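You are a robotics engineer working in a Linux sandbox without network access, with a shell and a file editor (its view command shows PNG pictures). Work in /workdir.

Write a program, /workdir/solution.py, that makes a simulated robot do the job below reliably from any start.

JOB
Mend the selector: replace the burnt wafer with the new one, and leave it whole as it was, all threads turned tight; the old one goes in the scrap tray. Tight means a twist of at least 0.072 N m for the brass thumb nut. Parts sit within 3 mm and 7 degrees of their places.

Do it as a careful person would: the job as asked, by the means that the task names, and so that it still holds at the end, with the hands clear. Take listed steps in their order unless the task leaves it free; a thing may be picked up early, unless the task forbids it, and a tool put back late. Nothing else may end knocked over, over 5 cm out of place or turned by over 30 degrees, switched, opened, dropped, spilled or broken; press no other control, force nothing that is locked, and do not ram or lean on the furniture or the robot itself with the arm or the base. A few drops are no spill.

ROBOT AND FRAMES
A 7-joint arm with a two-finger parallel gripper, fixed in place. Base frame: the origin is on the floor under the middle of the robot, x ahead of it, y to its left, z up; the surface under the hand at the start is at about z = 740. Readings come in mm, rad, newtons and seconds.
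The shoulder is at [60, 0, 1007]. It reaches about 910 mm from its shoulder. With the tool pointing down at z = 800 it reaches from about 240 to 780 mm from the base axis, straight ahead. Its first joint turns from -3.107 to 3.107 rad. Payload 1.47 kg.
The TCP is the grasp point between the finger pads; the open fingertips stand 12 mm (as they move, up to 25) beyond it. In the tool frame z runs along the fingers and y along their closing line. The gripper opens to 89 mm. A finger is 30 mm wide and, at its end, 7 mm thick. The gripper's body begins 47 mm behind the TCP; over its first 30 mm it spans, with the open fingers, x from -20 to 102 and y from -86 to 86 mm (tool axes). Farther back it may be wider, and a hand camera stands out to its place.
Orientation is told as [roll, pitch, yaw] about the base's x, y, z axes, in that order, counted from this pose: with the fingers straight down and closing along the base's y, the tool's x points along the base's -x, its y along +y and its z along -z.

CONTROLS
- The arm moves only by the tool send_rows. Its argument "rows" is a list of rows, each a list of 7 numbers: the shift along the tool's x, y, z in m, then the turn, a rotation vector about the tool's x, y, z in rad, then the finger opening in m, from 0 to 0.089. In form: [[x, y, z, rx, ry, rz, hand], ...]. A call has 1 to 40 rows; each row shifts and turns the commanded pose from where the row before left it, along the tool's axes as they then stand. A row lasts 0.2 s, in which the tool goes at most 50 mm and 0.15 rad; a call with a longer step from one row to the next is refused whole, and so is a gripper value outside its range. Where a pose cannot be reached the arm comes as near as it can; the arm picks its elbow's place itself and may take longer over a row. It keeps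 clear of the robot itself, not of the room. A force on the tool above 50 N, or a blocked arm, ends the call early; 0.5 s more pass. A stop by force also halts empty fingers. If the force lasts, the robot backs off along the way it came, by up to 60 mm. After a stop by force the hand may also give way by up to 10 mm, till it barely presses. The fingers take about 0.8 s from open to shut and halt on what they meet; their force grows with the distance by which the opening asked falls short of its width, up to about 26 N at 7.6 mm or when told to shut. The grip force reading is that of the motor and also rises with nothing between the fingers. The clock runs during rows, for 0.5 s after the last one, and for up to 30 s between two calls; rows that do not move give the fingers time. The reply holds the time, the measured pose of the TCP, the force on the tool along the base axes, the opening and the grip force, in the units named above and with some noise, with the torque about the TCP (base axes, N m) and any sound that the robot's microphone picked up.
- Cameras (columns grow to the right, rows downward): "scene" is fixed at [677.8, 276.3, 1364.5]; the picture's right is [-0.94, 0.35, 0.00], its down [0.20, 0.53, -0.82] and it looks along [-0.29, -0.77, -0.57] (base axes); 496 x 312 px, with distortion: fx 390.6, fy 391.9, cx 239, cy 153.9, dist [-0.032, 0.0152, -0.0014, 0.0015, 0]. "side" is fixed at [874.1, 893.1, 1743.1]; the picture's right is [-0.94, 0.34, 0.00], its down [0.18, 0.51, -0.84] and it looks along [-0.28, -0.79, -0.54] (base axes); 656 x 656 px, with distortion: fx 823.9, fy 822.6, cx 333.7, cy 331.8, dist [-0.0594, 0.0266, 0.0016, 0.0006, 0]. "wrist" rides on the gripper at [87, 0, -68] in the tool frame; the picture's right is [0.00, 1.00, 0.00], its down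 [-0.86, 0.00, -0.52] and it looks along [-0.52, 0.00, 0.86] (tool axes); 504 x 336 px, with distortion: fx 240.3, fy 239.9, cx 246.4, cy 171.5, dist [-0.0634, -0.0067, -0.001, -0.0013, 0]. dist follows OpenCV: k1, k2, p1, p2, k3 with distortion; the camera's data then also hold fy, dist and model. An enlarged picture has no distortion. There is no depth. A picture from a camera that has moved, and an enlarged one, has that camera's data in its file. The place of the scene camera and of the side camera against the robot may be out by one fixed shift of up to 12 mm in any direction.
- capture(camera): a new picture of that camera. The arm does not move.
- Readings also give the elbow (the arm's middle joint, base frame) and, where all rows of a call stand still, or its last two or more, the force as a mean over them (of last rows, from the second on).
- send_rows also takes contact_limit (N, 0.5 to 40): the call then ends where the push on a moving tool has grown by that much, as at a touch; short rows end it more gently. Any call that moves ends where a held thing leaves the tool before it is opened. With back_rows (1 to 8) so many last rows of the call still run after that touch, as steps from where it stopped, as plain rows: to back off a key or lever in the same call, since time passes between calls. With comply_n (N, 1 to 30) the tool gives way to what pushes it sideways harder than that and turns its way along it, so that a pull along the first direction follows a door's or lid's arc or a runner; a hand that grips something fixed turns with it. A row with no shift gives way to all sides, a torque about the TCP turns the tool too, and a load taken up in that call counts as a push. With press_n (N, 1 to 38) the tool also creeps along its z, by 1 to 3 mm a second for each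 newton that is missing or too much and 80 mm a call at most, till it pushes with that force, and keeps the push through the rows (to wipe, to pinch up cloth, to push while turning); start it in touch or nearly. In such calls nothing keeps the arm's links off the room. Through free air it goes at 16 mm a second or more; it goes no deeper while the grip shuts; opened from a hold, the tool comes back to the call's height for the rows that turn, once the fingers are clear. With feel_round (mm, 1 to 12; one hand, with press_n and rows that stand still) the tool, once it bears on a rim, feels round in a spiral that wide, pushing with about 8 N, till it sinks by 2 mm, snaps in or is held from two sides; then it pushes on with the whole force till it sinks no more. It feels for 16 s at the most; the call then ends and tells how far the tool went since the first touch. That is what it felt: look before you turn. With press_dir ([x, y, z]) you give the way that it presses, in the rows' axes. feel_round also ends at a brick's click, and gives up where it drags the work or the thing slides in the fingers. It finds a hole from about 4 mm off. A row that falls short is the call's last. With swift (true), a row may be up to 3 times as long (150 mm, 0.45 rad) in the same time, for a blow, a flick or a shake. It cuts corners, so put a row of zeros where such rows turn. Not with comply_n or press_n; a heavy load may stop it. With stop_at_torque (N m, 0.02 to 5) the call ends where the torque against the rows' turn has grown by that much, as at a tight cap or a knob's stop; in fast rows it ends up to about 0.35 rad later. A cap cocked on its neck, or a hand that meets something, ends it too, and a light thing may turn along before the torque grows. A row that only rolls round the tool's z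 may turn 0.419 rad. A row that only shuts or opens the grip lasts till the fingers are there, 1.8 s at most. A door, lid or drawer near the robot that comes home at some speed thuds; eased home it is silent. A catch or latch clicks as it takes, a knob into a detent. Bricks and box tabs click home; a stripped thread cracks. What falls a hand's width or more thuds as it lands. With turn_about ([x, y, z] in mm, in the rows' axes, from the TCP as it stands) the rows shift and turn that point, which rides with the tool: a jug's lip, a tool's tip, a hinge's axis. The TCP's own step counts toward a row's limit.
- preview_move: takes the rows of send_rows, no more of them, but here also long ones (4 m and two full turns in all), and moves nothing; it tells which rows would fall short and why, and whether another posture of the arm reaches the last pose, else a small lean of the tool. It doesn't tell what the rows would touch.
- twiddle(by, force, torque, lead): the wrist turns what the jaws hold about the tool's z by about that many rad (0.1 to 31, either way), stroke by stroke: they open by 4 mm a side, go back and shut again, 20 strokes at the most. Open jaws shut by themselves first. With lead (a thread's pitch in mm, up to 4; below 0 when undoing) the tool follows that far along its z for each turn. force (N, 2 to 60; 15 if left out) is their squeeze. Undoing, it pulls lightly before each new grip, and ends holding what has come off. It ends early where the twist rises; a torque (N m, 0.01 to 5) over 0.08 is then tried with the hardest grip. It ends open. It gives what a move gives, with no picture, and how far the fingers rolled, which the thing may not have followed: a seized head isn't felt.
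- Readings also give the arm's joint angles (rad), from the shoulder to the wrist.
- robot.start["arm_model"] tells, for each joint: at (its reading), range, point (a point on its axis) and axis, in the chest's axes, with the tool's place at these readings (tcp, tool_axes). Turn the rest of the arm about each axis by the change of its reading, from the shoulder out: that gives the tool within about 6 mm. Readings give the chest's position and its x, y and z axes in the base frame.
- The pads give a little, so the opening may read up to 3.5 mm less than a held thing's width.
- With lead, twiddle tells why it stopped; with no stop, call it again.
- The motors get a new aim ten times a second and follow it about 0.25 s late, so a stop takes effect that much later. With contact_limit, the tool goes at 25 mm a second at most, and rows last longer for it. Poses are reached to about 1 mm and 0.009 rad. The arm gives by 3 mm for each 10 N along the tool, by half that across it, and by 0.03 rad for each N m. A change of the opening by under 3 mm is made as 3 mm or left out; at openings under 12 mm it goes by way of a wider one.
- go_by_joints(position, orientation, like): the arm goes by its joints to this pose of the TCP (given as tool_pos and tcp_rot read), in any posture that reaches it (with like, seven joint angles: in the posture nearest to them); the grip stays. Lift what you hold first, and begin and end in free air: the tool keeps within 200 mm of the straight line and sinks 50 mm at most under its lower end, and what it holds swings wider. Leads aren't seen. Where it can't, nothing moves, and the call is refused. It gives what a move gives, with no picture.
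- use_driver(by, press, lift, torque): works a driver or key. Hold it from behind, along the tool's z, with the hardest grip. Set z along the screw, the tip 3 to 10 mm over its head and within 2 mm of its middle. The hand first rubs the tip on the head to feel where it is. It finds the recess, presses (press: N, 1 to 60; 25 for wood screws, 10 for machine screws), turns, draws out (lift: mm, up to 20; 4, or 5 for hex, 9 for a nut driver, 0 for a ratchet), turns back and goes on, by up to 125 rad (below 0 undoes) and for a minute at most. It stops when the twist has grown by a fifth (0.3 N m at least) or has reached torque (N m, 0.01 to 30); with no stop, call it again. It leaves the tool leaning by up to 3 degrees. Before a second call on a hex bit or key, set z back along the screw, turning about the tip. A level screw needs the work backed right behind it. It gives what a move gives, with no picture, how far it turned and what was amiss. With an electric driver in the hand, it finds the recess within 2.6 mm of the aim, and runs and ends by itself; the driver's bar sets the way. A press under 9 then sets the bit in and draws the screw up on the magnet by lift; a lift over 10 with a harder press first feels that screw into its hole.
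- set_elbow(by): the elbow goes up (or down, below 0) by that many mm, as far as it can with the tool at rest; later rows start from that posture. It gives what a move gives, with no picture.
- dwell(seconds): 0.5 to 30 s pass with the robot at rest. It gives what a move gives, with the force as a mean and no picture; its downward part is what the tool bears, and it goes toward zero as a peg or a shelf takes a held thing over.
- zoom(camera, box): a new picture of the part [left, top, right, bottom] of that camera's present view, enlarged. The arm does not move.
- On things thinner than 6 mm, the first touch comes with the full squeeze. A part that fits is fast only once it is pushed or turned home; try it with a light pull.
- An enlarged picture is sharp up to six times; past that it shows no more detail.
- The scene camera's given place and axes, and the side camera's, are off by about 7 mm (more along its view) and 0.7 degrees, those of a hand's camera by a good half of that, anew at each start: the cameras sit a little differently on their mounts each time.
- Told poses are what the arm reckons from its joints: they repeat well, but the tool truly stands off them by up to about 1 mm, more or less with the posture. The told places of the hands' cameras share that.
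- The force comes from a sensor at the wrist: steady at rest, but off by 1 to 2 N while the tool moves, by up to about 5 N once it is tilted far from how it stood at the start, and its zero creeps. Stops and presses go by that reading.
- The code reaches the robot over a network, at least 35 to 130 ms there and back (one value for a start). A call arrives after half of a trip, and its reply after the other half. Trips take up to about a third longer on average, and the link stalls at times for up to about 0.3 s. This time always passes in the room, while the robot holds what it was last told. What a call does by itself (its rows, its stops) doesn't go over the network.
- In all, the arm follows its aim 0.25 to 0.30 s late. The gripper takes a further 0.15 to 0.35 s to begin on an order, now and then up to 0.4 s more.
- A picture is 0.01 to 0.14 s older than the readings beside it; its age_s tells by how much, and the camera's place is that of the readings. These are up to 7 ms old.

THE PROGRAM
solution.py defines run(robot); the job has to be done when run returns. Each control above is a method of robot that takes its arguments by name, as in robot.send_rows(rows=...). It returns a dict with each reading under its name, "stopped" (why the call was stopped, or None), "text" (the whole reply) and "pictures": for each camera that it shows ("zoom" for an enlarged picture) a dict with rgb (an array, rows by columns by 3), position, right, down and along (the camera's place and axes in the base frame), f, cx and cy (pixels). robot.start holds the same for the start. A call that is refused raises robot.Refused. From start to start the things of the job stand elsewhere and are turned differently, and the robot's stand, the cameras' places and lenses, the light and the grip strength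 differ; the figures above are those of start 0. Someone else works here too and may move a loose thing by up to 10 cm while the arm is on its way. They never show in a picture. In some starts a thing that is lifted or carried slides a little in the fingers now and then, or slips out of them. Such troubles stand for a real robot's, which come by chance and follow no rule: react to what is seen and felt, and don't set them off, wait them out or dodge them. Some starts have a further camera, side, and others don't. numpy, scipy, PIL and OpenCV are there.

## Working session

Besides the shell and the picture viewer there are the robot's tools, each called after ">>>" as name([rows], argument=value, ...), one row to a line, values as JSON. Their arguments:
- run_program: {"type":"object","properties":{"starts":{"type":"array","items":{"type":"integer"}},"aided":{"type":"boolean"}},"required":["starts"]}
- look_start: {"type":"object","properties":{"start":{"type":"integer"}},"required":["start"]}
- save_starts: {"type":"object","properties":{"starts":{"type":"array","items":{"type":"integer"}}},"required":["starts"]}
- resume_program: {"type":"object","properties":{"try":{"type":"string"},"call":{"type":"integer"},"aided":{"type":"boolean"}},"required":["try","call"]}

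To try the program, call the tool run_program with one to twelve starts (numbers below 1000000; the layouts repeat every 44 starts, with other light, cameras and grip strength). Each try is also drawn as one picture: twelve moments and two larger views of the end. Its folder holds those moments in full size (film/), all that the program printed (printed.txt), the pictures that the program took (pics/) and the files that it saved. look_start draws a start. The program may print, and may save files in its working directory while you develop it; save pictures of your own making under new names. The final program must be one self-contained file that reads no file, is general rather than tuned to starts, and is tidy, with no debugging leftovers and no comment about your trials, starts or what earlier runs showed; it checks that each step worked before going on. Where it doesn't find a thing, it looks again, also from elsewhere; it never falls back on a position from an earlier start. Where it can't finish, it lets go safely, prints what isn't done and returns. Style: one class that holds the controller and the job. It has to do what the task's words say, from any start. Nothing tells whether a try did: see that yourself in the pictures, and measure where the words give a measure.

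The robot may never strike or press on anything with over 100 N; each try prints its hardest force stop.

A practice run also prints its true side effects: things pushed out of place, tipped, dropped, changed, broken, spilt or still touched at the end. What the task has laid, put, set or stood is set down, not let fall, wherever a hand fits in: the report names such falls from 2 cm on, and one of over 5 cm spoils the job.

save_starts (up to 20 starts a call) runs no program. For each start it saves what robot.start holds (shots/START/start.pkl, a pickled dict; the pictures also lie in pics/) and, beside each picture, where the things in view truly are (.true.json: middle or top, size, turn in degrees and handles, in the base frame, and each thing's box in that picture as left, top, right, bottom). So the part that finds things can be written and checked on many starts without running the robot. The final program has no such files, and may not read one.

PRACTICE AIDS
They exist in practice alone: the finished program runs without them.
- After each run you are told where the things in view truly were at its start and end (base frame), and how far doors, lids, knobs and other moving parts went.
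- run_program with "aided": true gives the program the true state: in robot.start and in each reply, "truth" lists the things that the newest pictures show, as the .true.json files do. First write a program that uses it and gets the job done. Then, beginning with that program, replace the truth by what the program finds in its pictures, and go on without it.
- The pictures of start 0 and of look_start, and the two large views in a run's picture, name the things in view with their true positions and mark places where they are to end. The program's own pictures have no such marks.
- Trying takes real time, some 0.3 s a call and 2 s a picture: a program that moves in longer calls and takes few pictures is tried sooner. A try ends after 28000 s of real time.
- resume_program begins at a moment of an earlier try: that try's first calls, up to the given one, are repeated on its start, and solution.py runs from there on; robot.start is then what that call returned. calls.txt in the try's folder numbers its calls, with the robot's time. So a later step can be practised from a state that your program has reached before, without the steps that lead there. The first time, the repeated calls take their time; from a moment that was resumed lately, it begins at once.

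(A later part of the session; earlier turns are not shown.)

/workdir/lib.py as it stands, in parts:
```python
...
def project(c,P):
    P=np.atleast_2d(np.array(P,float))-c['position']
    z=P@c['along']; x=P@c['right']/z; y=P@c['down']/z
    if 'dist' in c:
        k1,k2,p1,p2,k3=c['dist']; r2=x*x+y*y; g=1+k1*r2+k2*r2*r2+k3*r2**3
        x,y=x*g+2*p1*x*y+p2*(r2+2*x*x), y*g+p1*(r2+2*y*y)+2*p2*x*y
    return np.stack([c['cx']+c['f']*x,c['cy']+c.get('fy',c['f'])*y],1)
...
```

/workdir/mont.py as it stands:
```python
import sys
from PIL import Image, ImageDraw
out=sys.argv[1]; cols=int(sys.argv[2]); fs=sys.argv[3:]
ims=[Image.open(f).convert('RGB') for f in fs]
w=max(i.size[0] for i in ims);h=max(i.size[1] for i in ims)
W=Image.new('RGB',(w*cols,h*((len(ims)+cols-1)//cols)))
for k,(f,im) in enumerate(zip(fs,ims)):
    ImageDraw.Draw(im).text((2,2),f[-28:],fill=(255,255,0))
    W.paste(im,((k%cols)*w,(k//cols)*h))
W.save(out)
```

```bash
cd /workdir; for d in $(ls -d runs/* | tail -6); do echo $d; grep -E "real|joint angles|^\[" $d/printed.txt; done; ls $d $d/pics; ls
```

```text
runs/012_start0
joint angles: [-0.906, -0.204, 0.051, 2.019, 0.007, 1.325, 1.56]
real 0.9546995162963867 1798307582.7366285
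[-0.845, 0.597, 0.051, 1.323, -0.023, 1.223, 1.564]
[-0.833, 0.588, 0.038, 1.162, -0.019, 1.395, 1.562]
[-1.077, 0.501, 0.283, 1.491, -0.14, 1.175, 0.017]
[-1.246, 0.672, 0.515, 1.283, -0.325, 1.271, -1.51]
[-1.436, 1.382, 1.801, 1.052, -1.511, 1.861, -3.061]
real 19.2301025390625
19.1 real 22.524188995361328
21.3 real 24.52597165107727 1798307606.3079007
runs/012_start16
joint angles: [-0.857, -0.202, 0.007, 2.018, 0.003, 1.328, 1.566]
real 1.2742600440979004 1798307583.2607381
[-0.829, 0.876, 0.056, 0.853, -0.045, 1.415, 1.574]
[-0.808, 1.054, 0.03, 0.36, -0.028, 1.724, 1.562]
[-1.002, 0.709, 0.248, 1.154, -0.173, 1.297, 0.019]
[-1.098, 0.935, 0.482, 0.815, -0.386, 1.457, -1.538]
[-1.0, 1.19, 0.89, 0.405, -0.817, 1.676, -3.081]
real 19.774711847305298
20.7 real 23.57229995727539
23.0 real 26.24079728126526 1798307608.2272754
runs/012_start25
joint angles: [-1.131, -0.204, 0.127, 2.018, 0.024, 1.326, 1.553]
real 1.050189733505249 1798307564.326785
[-0.993, 0.942, 0.112, 0.742, -0.089, 1.464, 1.435]
[-0.965, 1.082, 0.093, 0.372, -0.08, 1.688, 1.421]
[-1.159, 0.778, 0.272, 1.105, -0.194, 1.283, -0.129]
[-1.18, 1.058, 0.442, 0.639, -0.377, 1.492, -1.714]
[-1.038, 1.227, 0.33, 0.293, -0.309, 1.628, -2.854]
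real 19.88645362854004
21.0 real 26.438705682754517
23.3 real 29.31928038597107 1798307592.5958765
runs/012_start34
joint angles: [-0.066, -0.201, 0.063, 2.016, 0.007, 1.328, 1.562]
real 3.587458372116089 1798307566.4261992
[-0.03, 0.185, 0.096, 1.923, -0.019, 1.033, 1.644]
[-0.03, 0.136, 0.093, 1.808, -0.012, 1.194, 1.639]
[-0.127, 0.087, 0.131, 2.047, -0.01, 1.005, 0.01]
[-0.243, 0.187, 0.192, 1.923, -0.03, 1.033, -1.609]
[-1.059, 0.892, 1.496, 1.749, -0.906, 1.395, -3.058]
real 21.421423196792603
23.5 real 25.295777559280396
25.7 real 28.210541009902954 1798307591.0492816
runs/012_start36
joint angles: [-0.738, -0.202, 0.035, 2.018, 0.003, 1.325, 1.564]
real 3.439208507537842 1798307566.91404
[-0.684, 0.897, 0.059, 0.82, -0.047, 1.424, 1.717]
[-0.67, 1.033, 0.051, 0.433, -0.044, 1.674, 1.709]
[-0.866, 0.712, 0.265, 1.189, -0.178, 1.264, 0.176]
[-0.97, 0.895, 0.464, 0.915, -0.36, 1.398, -1.388]
[-0.972, 1.353, 1.705, 0.525, -1.574, 1.815, -3.058]
real 22.118274688720703
23.2 real 25.783740997314453
25.6 real 28.680650234222412 1798307592.1554818
runs/012_start5
joint angles: [-0.944, -0.204, 0.019, 2.019, 0.007, 1.321, 1.566]
real 1.5649478435516357 1798307565.735926
[-0.881, 0.883, 0.014, 0.843, -0.017, 1.421, 1.487]
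[-0.908, 1.03, 0.141, 0.41, -0.124, 1.705, 1.506]
[-1.1, 0.738, 0.293, 1.115, -0.208, 1.318, -0.038]
[-1.136, 0.99, 0.466, 0.71, -0.387, 1.504, -1.623]
[-1.012, 1.169, 0.504, 0.36, -0.464, 1.655, -2.813]
real 19.532238960266113
20.5 real 24.115367889404297
23.3 real 27.318883657455444 1798307591.4898622
runs/012_start5:
calls.txt
film
film.png
pics
printed.txt
solution.py
truth_4295.json

runs/012_start5/pics:
000_scene.json
000_scene.png
000_side.json
000_side.png
000_wrist.json
000_wrist.png
003_wrist.json
003_wrist.png
006_wrist.json
006_wrist.png
007_zoom.json
007_zoom.png
009_wrist.json
009_wrist.png
010_zoom.json
010_zoom.png
013_wrist.json
013_wrist.png
014_zoom.json
014_zoom.png
016_wrist.json
016_wrist.png
017_zoom.json
017_zoom.png
020_wrist.json
020_wrist.png
021_zoom.json
021_zoom.png
024_wrist.json
024_wrist.png
025_zoom.json
025_zoom.png
028_wrist.json
028_wrist.png
body.py
lib.py
lib2.py
lib3.py
m1.png
m2.png
mont.py
pics
runs
shots
solution.py
start0
summ.py
```

```bash
cd /workdir/runs; python3 /workdir/mont.py /workdir/m1.png 3 012_start{0,5,25,34,36,16}/pics/003_wrist.png 012_start{0,5,25,34,36,16}/pics/007_zoom.png;  python3 /workdir/mont.py /workdir/m2.png 3 012_start{5,25,34}/pics/014_zoom.png 012_start{5,25,34}/pics/017_zoom.png 012_start{5,25,34}/pics/024_wrist.png 012_start{5,25,34}/pics/025_zoom.png
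```

```text
Traceback (most recent call last):
  File "/workdir/mont.py", line 4, in <module>
    ims=[Image.open(f).convert('RGB') for f in fs]
         ~~~~~~~~~~^^^
FileNotFoundError: [Errno 2] No such file or directory: '012_start34/pics/003_wrist.png'
Traceback (most recent call last):
  File "/workdir/mont.py", line 4, in <module>
    ims=[Image.open(f).convert('RGB') for f in fs]
         ~~~~~~~~~~^^^
FileNotFoundError: [Errno 2] No such file or directory: '012_start25/pics/014_zoom.png'
```

View /workdir/m1.png

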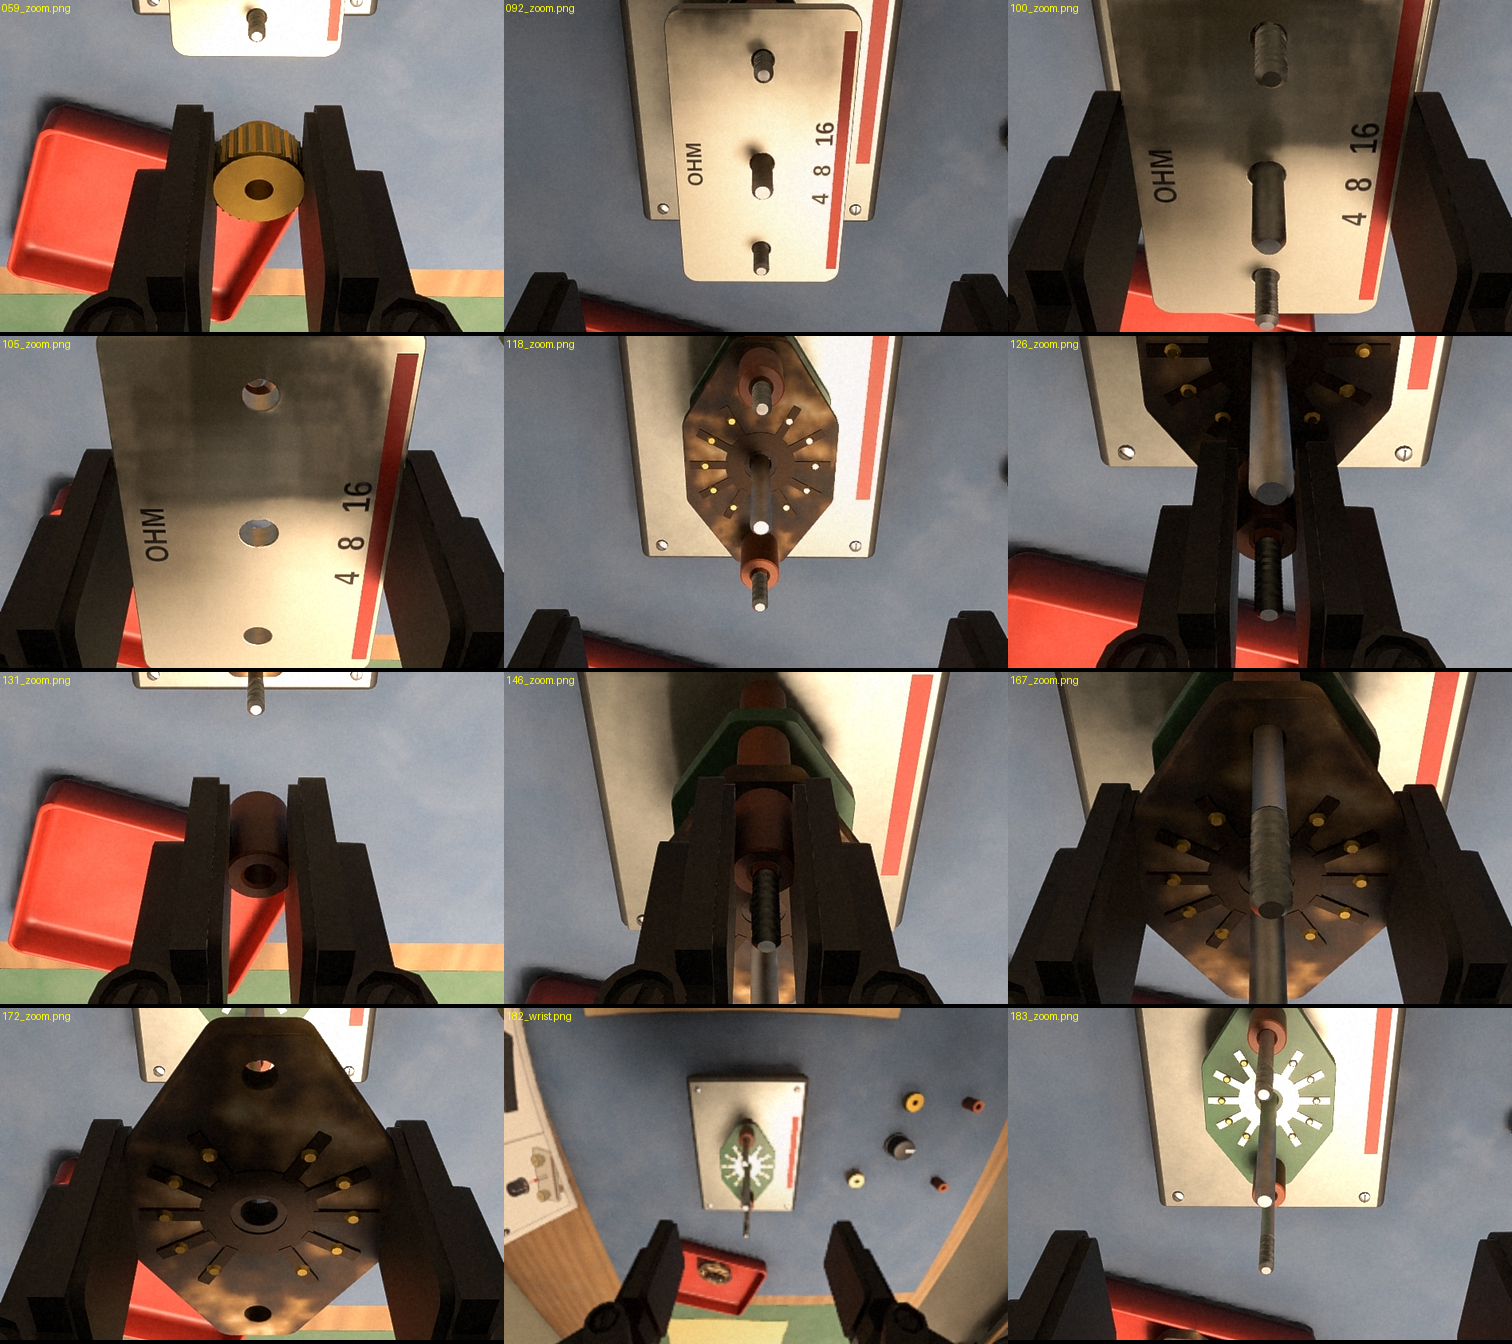

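View /workdir/m2.png

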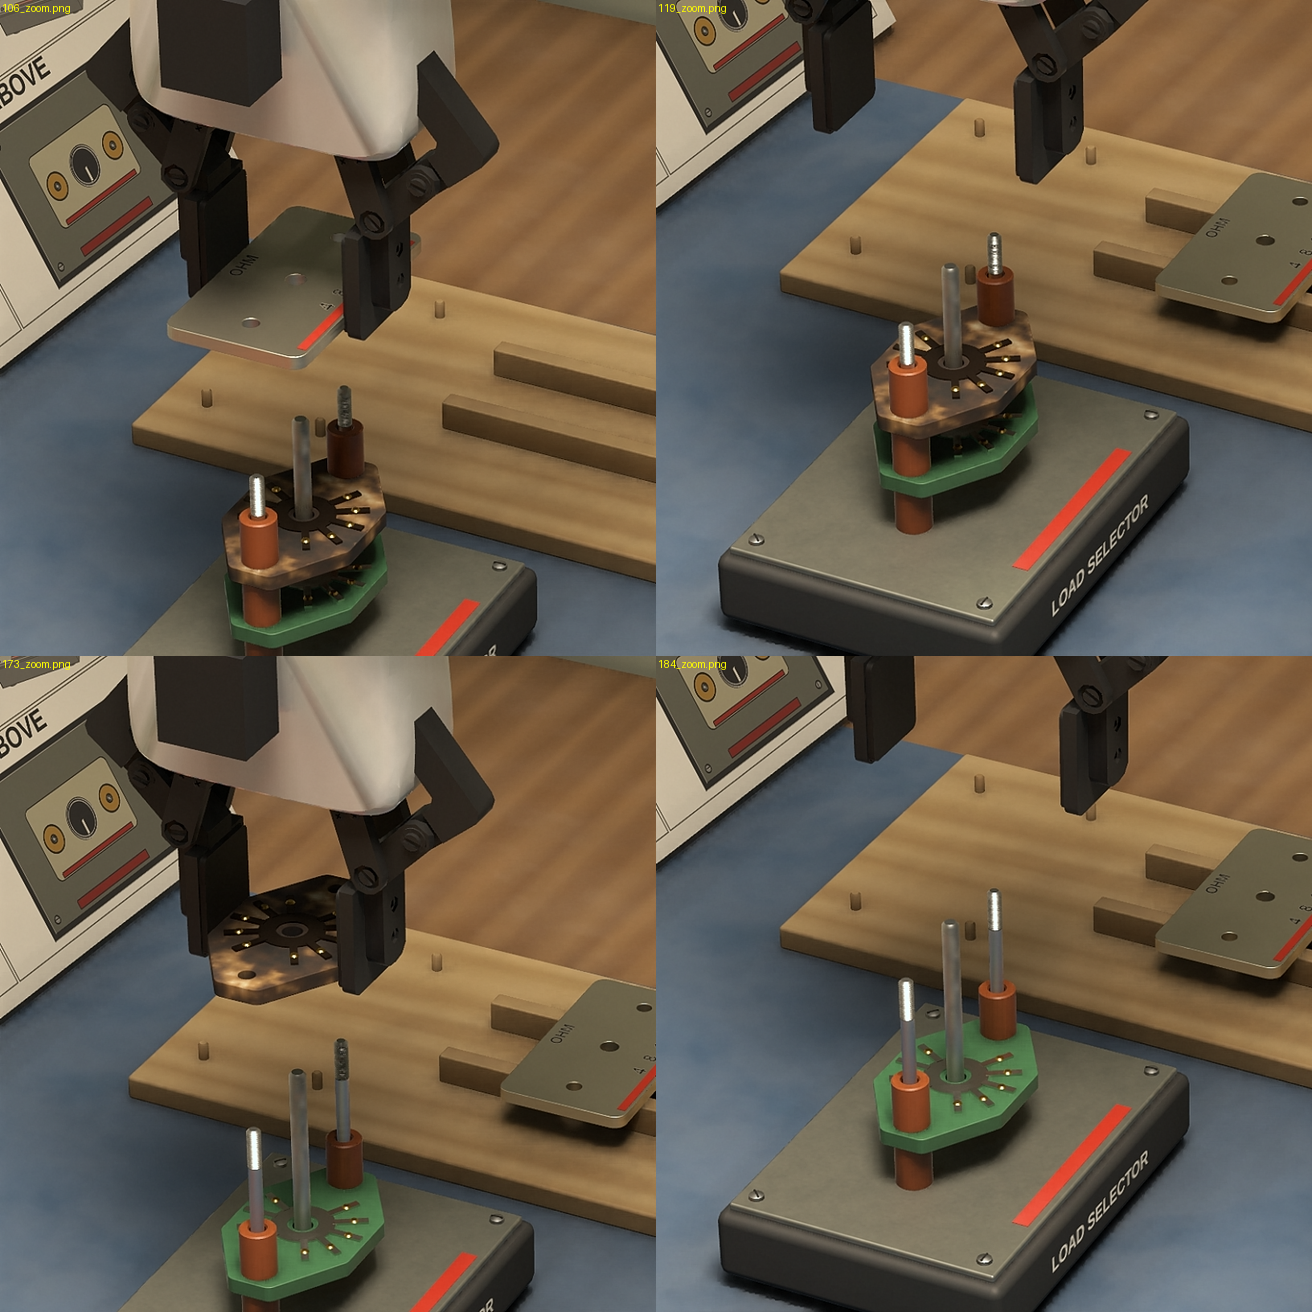

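```bash
cd /workdir/runs; pick(){ ls 012_start$1/pics/*_$2.png | sed -n "$3p"; }; A=""; for s in 0 5 25 34 36 16; do A="$A $(pick $s wrist 2)"; done; for s in 5 25 34; do A="$A $(pick $s zoom 1)"; done;  for s in 5 25 34; do A="$A $(pick $s zoom 3)"; done; python3 /workdir/mont.py /workdir/m1.png 3 $A
```

```text
(no output)
```

View /workdir/m1.png

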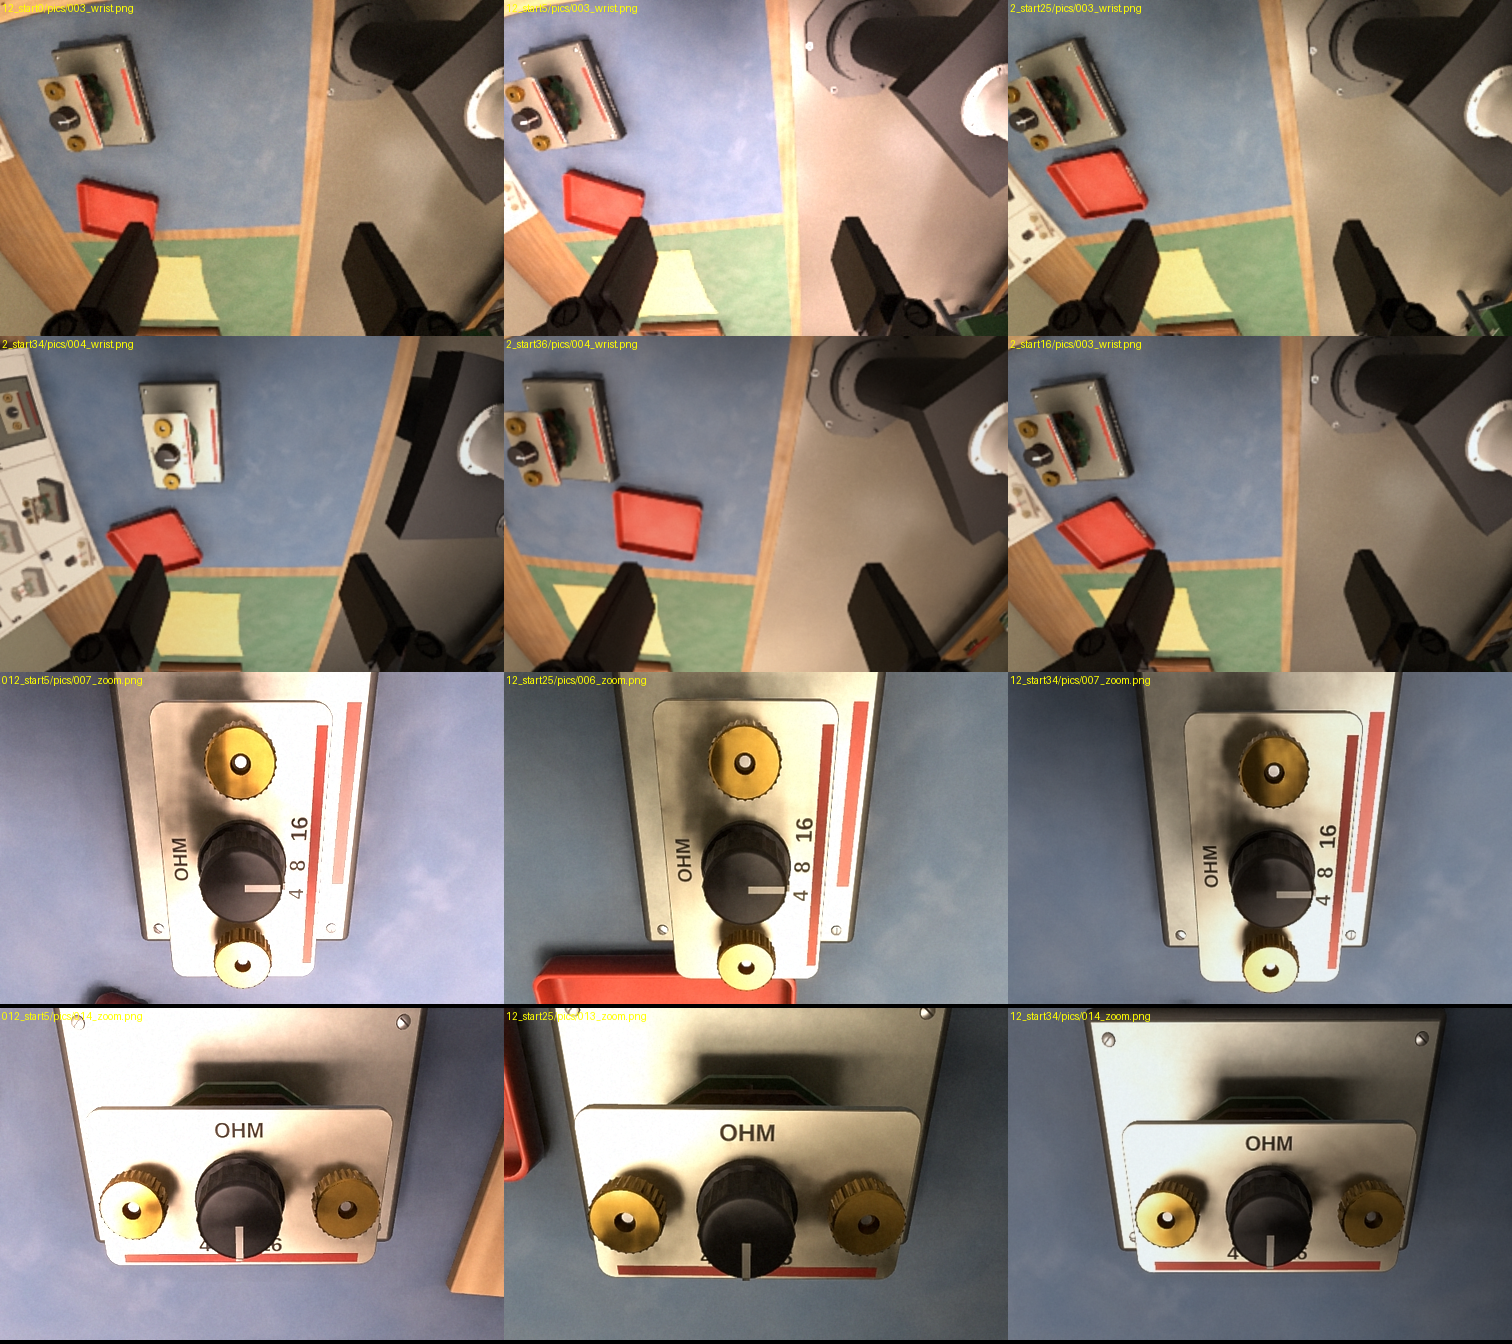

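```bash
cd /workdir; cat > off.py <<'E'
import json,glob,numpy as np,cv2,math
from PIL import Image
from lib import *
def load(f):
    c=json.load(open(f[:-4]+'.json'))
    for k in ('position','right','down','along','dist'):
        if k in c: c[k]=np.array(c[k],float)
    c['rgb']=np.array(Image.open(f).convert('RGB')); return c
def ortho(c,o,ax,ay,w,h,s):
    X,Y=np.meshgrid((np.arange(int(w*s))-w*s/2)/s,(np.arange(int(h*s))-h*s/2)/s)
    P=o+X.reshape(-1,1)*ax+Y.reshape(-1,1)*ay
    uv=project(c,P).astype(np.float32).reshape(*X.shape,2)
    return cv2.remap(c['rgb'],uv[...,0],uv[...,1],cv2.INTER_CUBIC)
def grid(im,s,step=10):
    im=im.copy(); h,w=im.shape[:2]
    for k in range(-20,21):
        x=int(w/2+k*step*s); y=int(h/2+k*step*s)
        col=(0,255,255) if k==0 else (0,200,0)
        if 0<=x<w: im[::4,x]=col
        if 0<=y<h: im[y,::4]=col
    return im
E
python3 - <<'E'
from off import *
c=np.array([477.3,-477.3,0]);f=np.array([.70711,-.70711,0]);l=np.array([.70711,.70711,0]);Z=np.array([0,0,1.])
a=grid(ortho(load('runs/010_start0/pics/182_wrist.png'),c+774*Z,l,-f,170,130,4),4)
b=grid(ortho(load('runs/010_start0/pics/092_zoom.png'),c+845*Z,l,-f,113.4,86.7,6),6)
n=np.array([269,-551,768]);a1=math.radians(-46);f1=np.array([math.cos(a1),math.sin(a1),0]);l1=np.array([-f1[1],f1[0],0])
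d=grid(ortho(load('runs/005_start0/pics/017_zoom.png'),n,l1,-f1,113.4,86.7,6),6)
e=grid(ortho(load('runs/012_start0/pics/007_zoom.png'),c+859*Z,l,-f,113.4,86.7,6),6)
Image.fromarray(np.vstack([np.hstack([a,b[:520,:680]]),np.hstack([d[:520,:680],e[:520,:680]])])).save('m1.png')
E
```

```text
Traceback (most recent call last):
  File "<stdin>", line 7, in <module>
  File "/workdir/off.py", line 5, in load
    c=json.load(open(f[:-4]+'.json'))
                ~~~~^^^^^^^^^^^^^^^^
FileNotFoundError: [Errno 2] No such file or directory: 'runs/012_start0/pics/007_zoom.json'
```

View /workdir/m1.png

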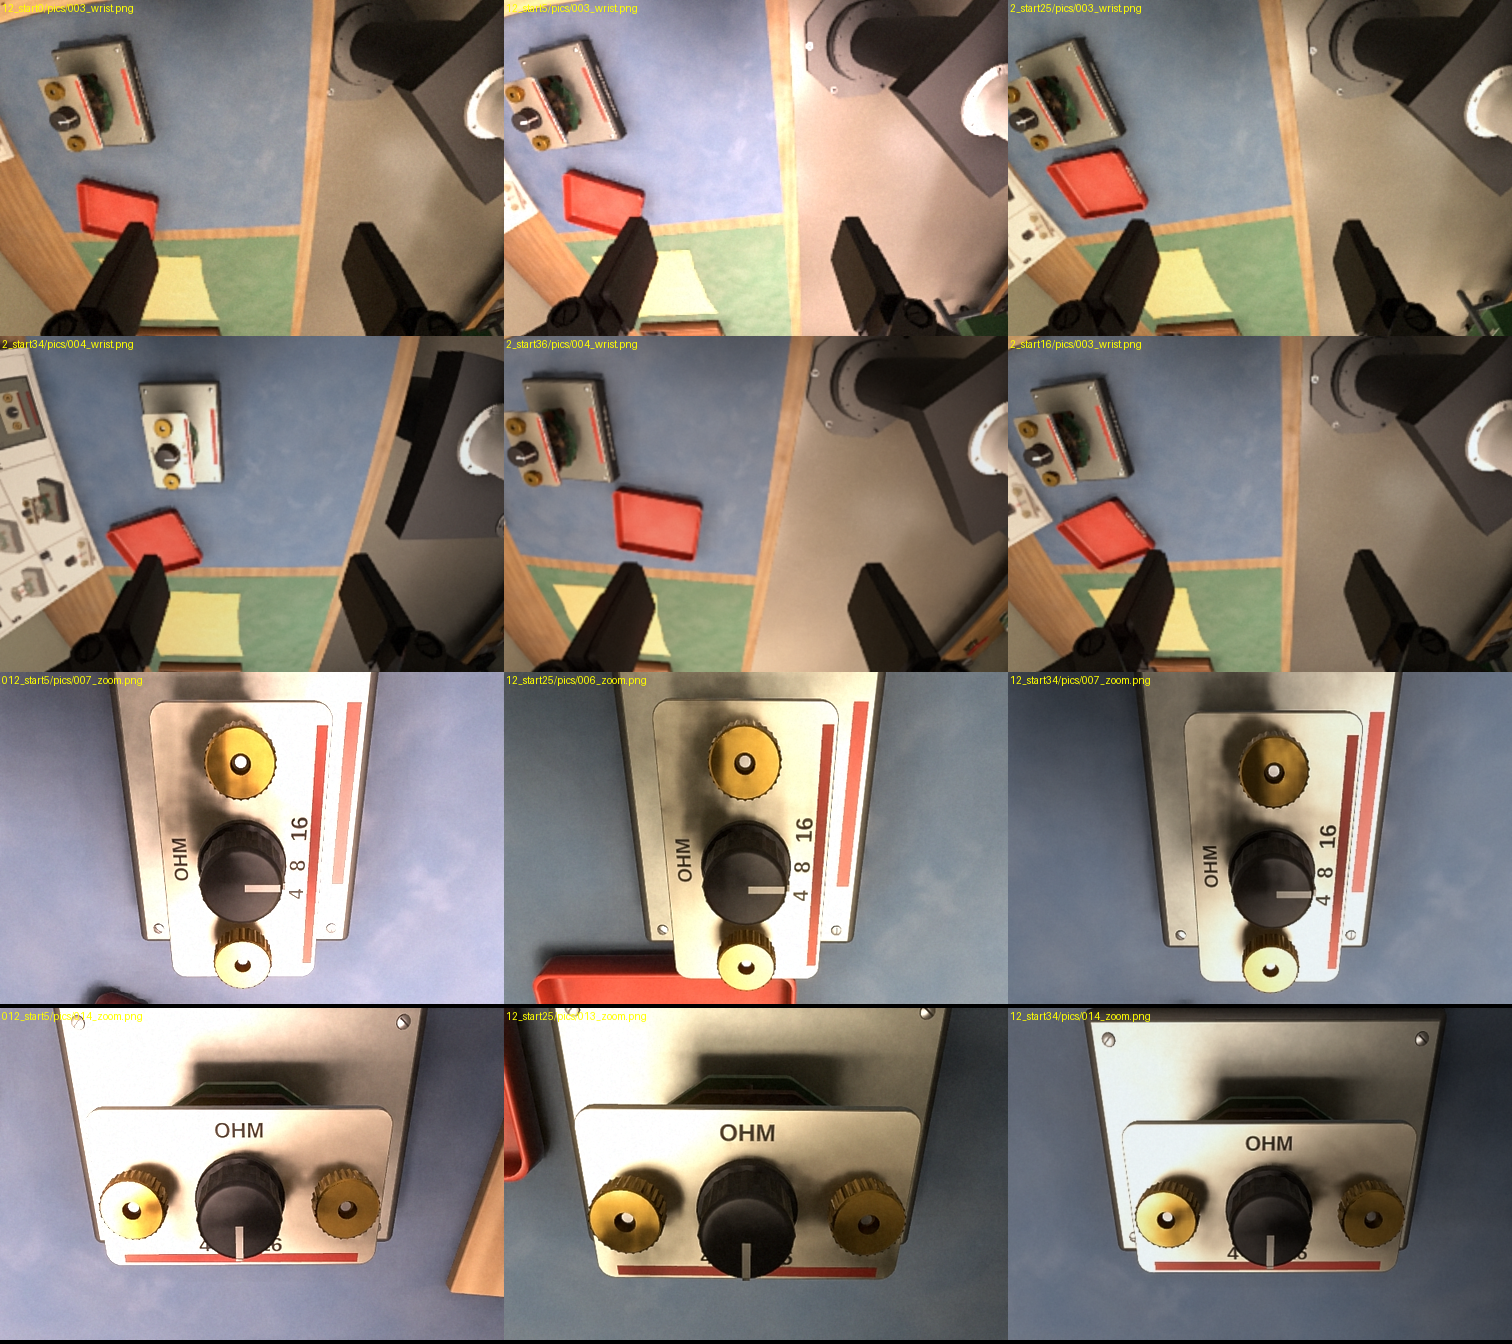

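```bash
cd /workdir && ls && cat lib.py lib2.py off.py && ls runs | tail -30 && ls runs/012_start0/pics && nproc
```

```text
body.py
lib.py
lib2.py
lib3.py
m1.png
m2.png
mont.py
off.py
pics
runs
shots
solution.py
start0
summ.py
import numpy as np, math
from scipy.spatial.transform import Rotation as Rot
R0=np.diag([-1.,1.,-1.])
def rot_of(rpy): return Rot.from_euler('xyz',rpy).as_matrix()@R0
def down(yaw,pitch=0.): return Rot.from_euler('z',yaw).as_matrix()@Rot.from_euler('y',pitch).as_matrix()@R0
class B:
    def __init__(s,robot):
        s.r=robot; s.take(robot.start); s.hand=0.089
    def take(s,o):
        s.o=o; s.p=np.array(o['tool_pos'],float); s.R=rot_of(o['tcp_rot']); return o
    def rows(s,p,R,hand,step=40,rstep=0.14,p0=None,Rs=None):
        p0=s.p if p0 is None else p0; Rs=s.R if Rs is None else Rs
        d=np.array(p,float)-p0; rv=Rot.from_matrix(Rs.T@R).as_rotvec()
        n=max(1,math.ceil(np.linalg.norm(d)/step),math.ceil(np.linalg.norm(rv)/rstep))
        out=[];Rc=Rs
        for i in range(n):
            out.append([*(Rc.T@d/n/1000),*(rv/n),hand]); Rc=Rc@Rot.from_rotvec(rv/n).as_matrix()
        return [[float(v) for v in r] for r in out]
    def go(s,p,R=None,hand=None,step=40,rstep=0.14,**kw):
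        R=s.R if R is None else R
        if hand is not None: s.hand=hand
        rows=s.rows(p,R,s.hand,step,rstep)
        for i in range(0,len(rows),40):
            o=s.take(s.r.send_rows(rows=rows[i:i+40],**kw))
            if o['stopped']: break
        return o
    def grip(s,w):
        s.hand=w; return s.take(s.r.send_rows(rows=[[0,0,0,0,0,0,w]]))
    def brief(s,t=''):
        o=s.o; print(t,'t',o['clock'],'p',o['tool_pos'],'r',o['tcp_rot'],'F',o['ft_force'],'M',o['moment'],'op',o['opening'],o['grip_force'],'stop',o['stopped'])
def truth(o,name): return [t for t in o['truth'] if t['name']==name]
import cv2
def project(c,P):
    P=np.atleast_2d(np.array(P,float))-c['position']
    z=P@c['along']; x=P@c['right']/z; y=P@c['down']/z
    if 'dist' in c:
        k1,k2,p1,p2,k3=c['dist']; r2=x*x+y*y; g=1+k1*r2+k2*r2*r2+k3*r2**3
        x,y=x*g+2*p1*x*y+p2*(r2+2*x*x), y*g+p1*(r2+2*y*y)+2*p2*x*y
    return np.stack([c['cx']+c['f']*x,c['cy']+c.get('fy',c['f'])*y],1)
def zoom_at(robot,c,cam,P,k):
    u,v=project(c,P)[0]; h,w=c['rgb'].shape[:2]
    hw,hh=w/k/2,h/k/2
    u=min(max(u,hw),w-hw); v=min(max(v,hh),h-hh)
    return robot.zoom(camera=cam,box=[int(round(t)) for t in (u-hw,v-hh,u+hw,v+hh)])['pictures']['zoom']
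def tip(w): return 25.2-55+math.sqrt(55**2-(w/2-9)**2)
class C(B):
    def __init__(s,robot):
        B.__init__(s,robot); s.cp=s.p.copy(); s.cR=s.R.copy(); s.hand=s.o['opening']/1000
    def sync(s): s.cp=s.p.copy(); s.cR=s.R.copy()
    def mv(s,P,R=None,hand=None,step=40,z=0,t=None,**kw):
        R=s.cR if R is None else R
        if hand is not None: s.hand=hand/1000
        P=np.array(P,float)
        rows=s.rows(P,R,s.hand,step,0.14,s.cp,s.cR)+[[0,0,0,0,0,0,s.hand]]*z
        for i in range(0,len(rows),40):
            o=s.take(s.r.send_rows(rows=rows[i:i+40],**kw))
            if o['stopped']: break
        if o['stopped']:
            d=P-s.cp; n=d@d
            s.cp=s.cp+d*((s.p-s.cp)@d/n if n>1e-9 else 0); s.cR=R
        else: s.cp=P; s.cR=R
        if t: s.brief(t)
        return o
    def at(s,z): return np.array([s.cp[0],s.cp[1],z])
    def g(s,w,t=None):
        s.grip(w/1000)
        if t: s.brief(t)
    def show(s,*names):
        o=s.r.capture(camera='side')
        for n in names:
            for t in truth(o,n): print('   ',n,t.get('centre'),t['yaw'],t.get('tilt'))
        return o['pictures']['side']
import json,glob,numpy as np,cv2,math
from PIL import Image
from lib import *
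def load(f):
    c=json.load(open(f[:-4]+'.json'))
    for k in ('position','right','down','along','dist'):
        if k in c: c[k]=np.array(c[k],float)
    c['rgb']=np.array(Image.open(f).convert('RGB')); return c
def ortho(c,o,ax,ay,w,h,s):
    X,Y=np.meshgrid((np.arange(int(w*s))-w*s/2)/s,(np.arange(int(h*s))-h*s/2)/s)
    P=o+X.reshape(-1,1)*ax+Y.reshape(-1,1)*ay
    uv=project(c,P).astype(np.float32).reshape(*X.shape,2)
    return cv2.remap(c['rgb'],uv[...,0],uv[...,1],cv2.INTER_CUBIC)
def grid(im,s,step=10):
    im=im.copy(); h,w=im.shape[:2]
    for k in range(-20,21):
        x=int(w/2+k*step*s); y=int(h/2+k*step*s)
        col=(0,255,255) if k==0 else (0,200,0)
        if 0<=x<w: im[::4,x]=col
        if 0<=y<h: im[y,::4]=col
    return im
004_start0
005_start0
006_start0
007_start0
008_start0
009_start0
010_start0
011_start0
012_start0
012_start16
012_start25
012_start34
012_start36
012_start5
000_scene.json
000_scene.png
000_side.json
000_side.png
000_wrist.json
000_wrist.png
003_wrist.json
003_wrist.png
005_wrist.json
005_wrist.png
006_zoom.json
006_zoom.png
009_wrist.json
009_wrist.png
010_zoom.json
010_zoom.png
012_wrist.json
012_wrist.png
013_zoom.json
013_zoom.png
016_wrist.json
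016_wrist.png
017_zoom.json
017_zoom.png
019_wrist.json
019_wrist.png
020_zoom.json
020_zoom.png
024_wrist.json
024_wrist.png
025_zoom.json
025_zoom.png
027_wrist.json
027_wrist.png
2
```

```bash
cd /workdir && cat body.py && cat lib3.py && cat runs/012_start0/calls.txt && ls runs/012_start0
```

```text
import time,json
def run(robot):
    b=C(robot); t0=time.time()
    T={}
    def upd(o):
        for t in o.get('truth',[]): T[t['name']]=t
    upd(robot.start)
    Z=np.array([0,0,1.])
    k=T['selector knob']; c=np.array([*k['centre'][:2],0]); yaw=math.radians(k['yaw']+90)
    f=np.array([math.cos(yaw),math.sin(yaw),0]); l=np.array([-f[1],f[0],0])
    az=math.atan2(c[1],c[0]-60)
    RW=down(yaw+math.pi/2)
    P=np.array([60,0,1050])+420*np.array([math.cos(az),math.sin(az),0])
    def rp(R): return [float(v) for v in Rot.from_matrix(R@R0.T).as_euler('xyz')]
    o=b.take(robot.go_by_joints(position=list(map(float,P)),orientation=rp(down(az+math.pi/2)),like=[az,0,0,1.7,0,1.4,1.57])); print(o['text']); b.sync()
    print('real',time.time()-t0,time.time())
    def cap(tag,P=None,k=None):
        if P is None: o=robot.capture(camera='wrist'); 
        else:
            w=dict(robot.start['pictures']['wrist']); 
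            S=rot_of(robot.start['tcp_rot']); M=b.R@S.T
            w['position']=b.p+M@(w['position']-np.array(robot.start['tool_pos']))
            for a in ('right','down','along'): w[a]=M@w[a]
            zoom_at(robot,w,'wrist',P,k); return
        upd(o)
    b.mv(b.cp,hand=89,z=1); cap('look')
    for dy,off,z in ((0,30,930),(0,30,990),(math.pi/2,30,930),(math.pi,30,930),(-math.pi/3,30,930)):
        R=down(yaw+math.pi/2+dy)
        b.mv(c+z*Z-off*R[:,0],R,z=1); cap('sel'); cap('z',c+830*Z,2.2); print(b.o['joint angles'])
    print('real',time.time()-t0)
    b.mv(c+z*Z,RW)
    n=np.array([*T['new wafer']['centre'][:2],0]); d=n-[60,0,0]; r=np.linalg.norm(d); 
    Q=n-d/r*max(0,r-690)
    b.mv(Q+930*Z,z=1); cap('w'); cap('z',n+768*Z,3)
    print(b.o['clock'],'real',time.time()-t0)
    n=np.array([*T['scrap']['top'][:2],0]); d=n-[60,0,0]; r=np.linalg.norm(d); 
    Q=n-d/r*max(0,r-690)
    b.mv(Q+930*Z,z=1); cap('w')
    print(b.o['clock'],'real',time.time()-t0,time.time())
    json.dump(T,open('truth_%d.json'%int(robot.start['tool_pos'][0]*10),'w'))
    print(T)
c=np.array([477.3,-477.3,0]); yaw=math.radians(-45)
f=np.array([math.cos(yaw),math.sin(yaw),0]); l=np.array([-f[1],f[0],0]); Z=np.array([0,0,1.])
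RW=down(yaw+math.pi/2)
class D(C):
    def pics(s,P,side=True):
        w=s.r.capture(camera='wrist')['pictures']['wrist']
        zoom_at(s.r,w,'wrist',P,2.5)
        if side:
            if not hasattr(s,'sc'): s.sc=s.r.capture(camera='side')['pictures']['side']
            zoom_at(s.r,s.sc,'side',P,6)
    def unwind(s):
        s.sync()
        j7=s.o['joint angles'][6]
        cur=math.atan2(-s.R[1,0],-s.R[0,0]); d=(yaw+math.pi/2-cur+math.pi)%(2*math.pi)-math.pi
        d=min((d,d+2*math.pi,d-2*math.pi),key=lambda x:abs(j7-x-1.57))
        n=int(abs(d)/2)+1
        for i in range(n): s.mv(s.cp,down(cur+d*(i+1)/n))
    def pick(s,P,tipz,w,wo):
        s.mv(s.at(930)); s.mv(P+Z*930,RW,hand=wo)
        s.mv(P+Z*(tipz+tip(w)+20)); s.mv(P+Z*(tipz+tip(w)),step=5,z=1,t='down')
        s.g(0,'grip')
    def lift(s,dz):
        s.mv(s.at(s.cp[2]+dz),step=3,t='lift'); s.mv(s.at(930))
    def park(s,P,z,wo,R=None):
        s.mv(P+Z*930,R); s.mv(P+Z*(z+12)); s.mv(P+Z*(z-8),step=2,contact_limit=2,t='set'); s.g(wo); s.mv(s.at(s.cp[2]+30),step=10); s.mv(s.at(930))
PK=dict(knob=c-170*f,n0=c-170*f+50*l,n1=c-170*f-50*l,s0=c-240*f+50*l,s1=c-240*f-50*l,plate=np.array([269+70*.695,-551-70*.719,0]))
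1 1.5 s go_by_joints
2 2.5 s send_rows
3 2.5 s capture
4 4.7 s send_rows
5 4.8 s capture
6 4.8 s zoom
7 6.0 s send_rows
8 6.0 s capture
9 6.1 s zoom
10 9.2 s send_rows
11 9.3 s capture
12 9.3 s zoom
13 12.5 s send_rows
14 12.6 s capture
15 12.6 s zoom
16 16.2 s send_rows
17 16.3 s capture
18 16.3 s zoom
19 17.1 s send_rows
20 19.1 s send_rows
21 19.1 s capture
22 19.2 s zoom
23 21.3 s send_rows
24 21.4 s capture
calls.txt
film
film.png
pics
printed.txt
solution.py
truth_1218.json
```

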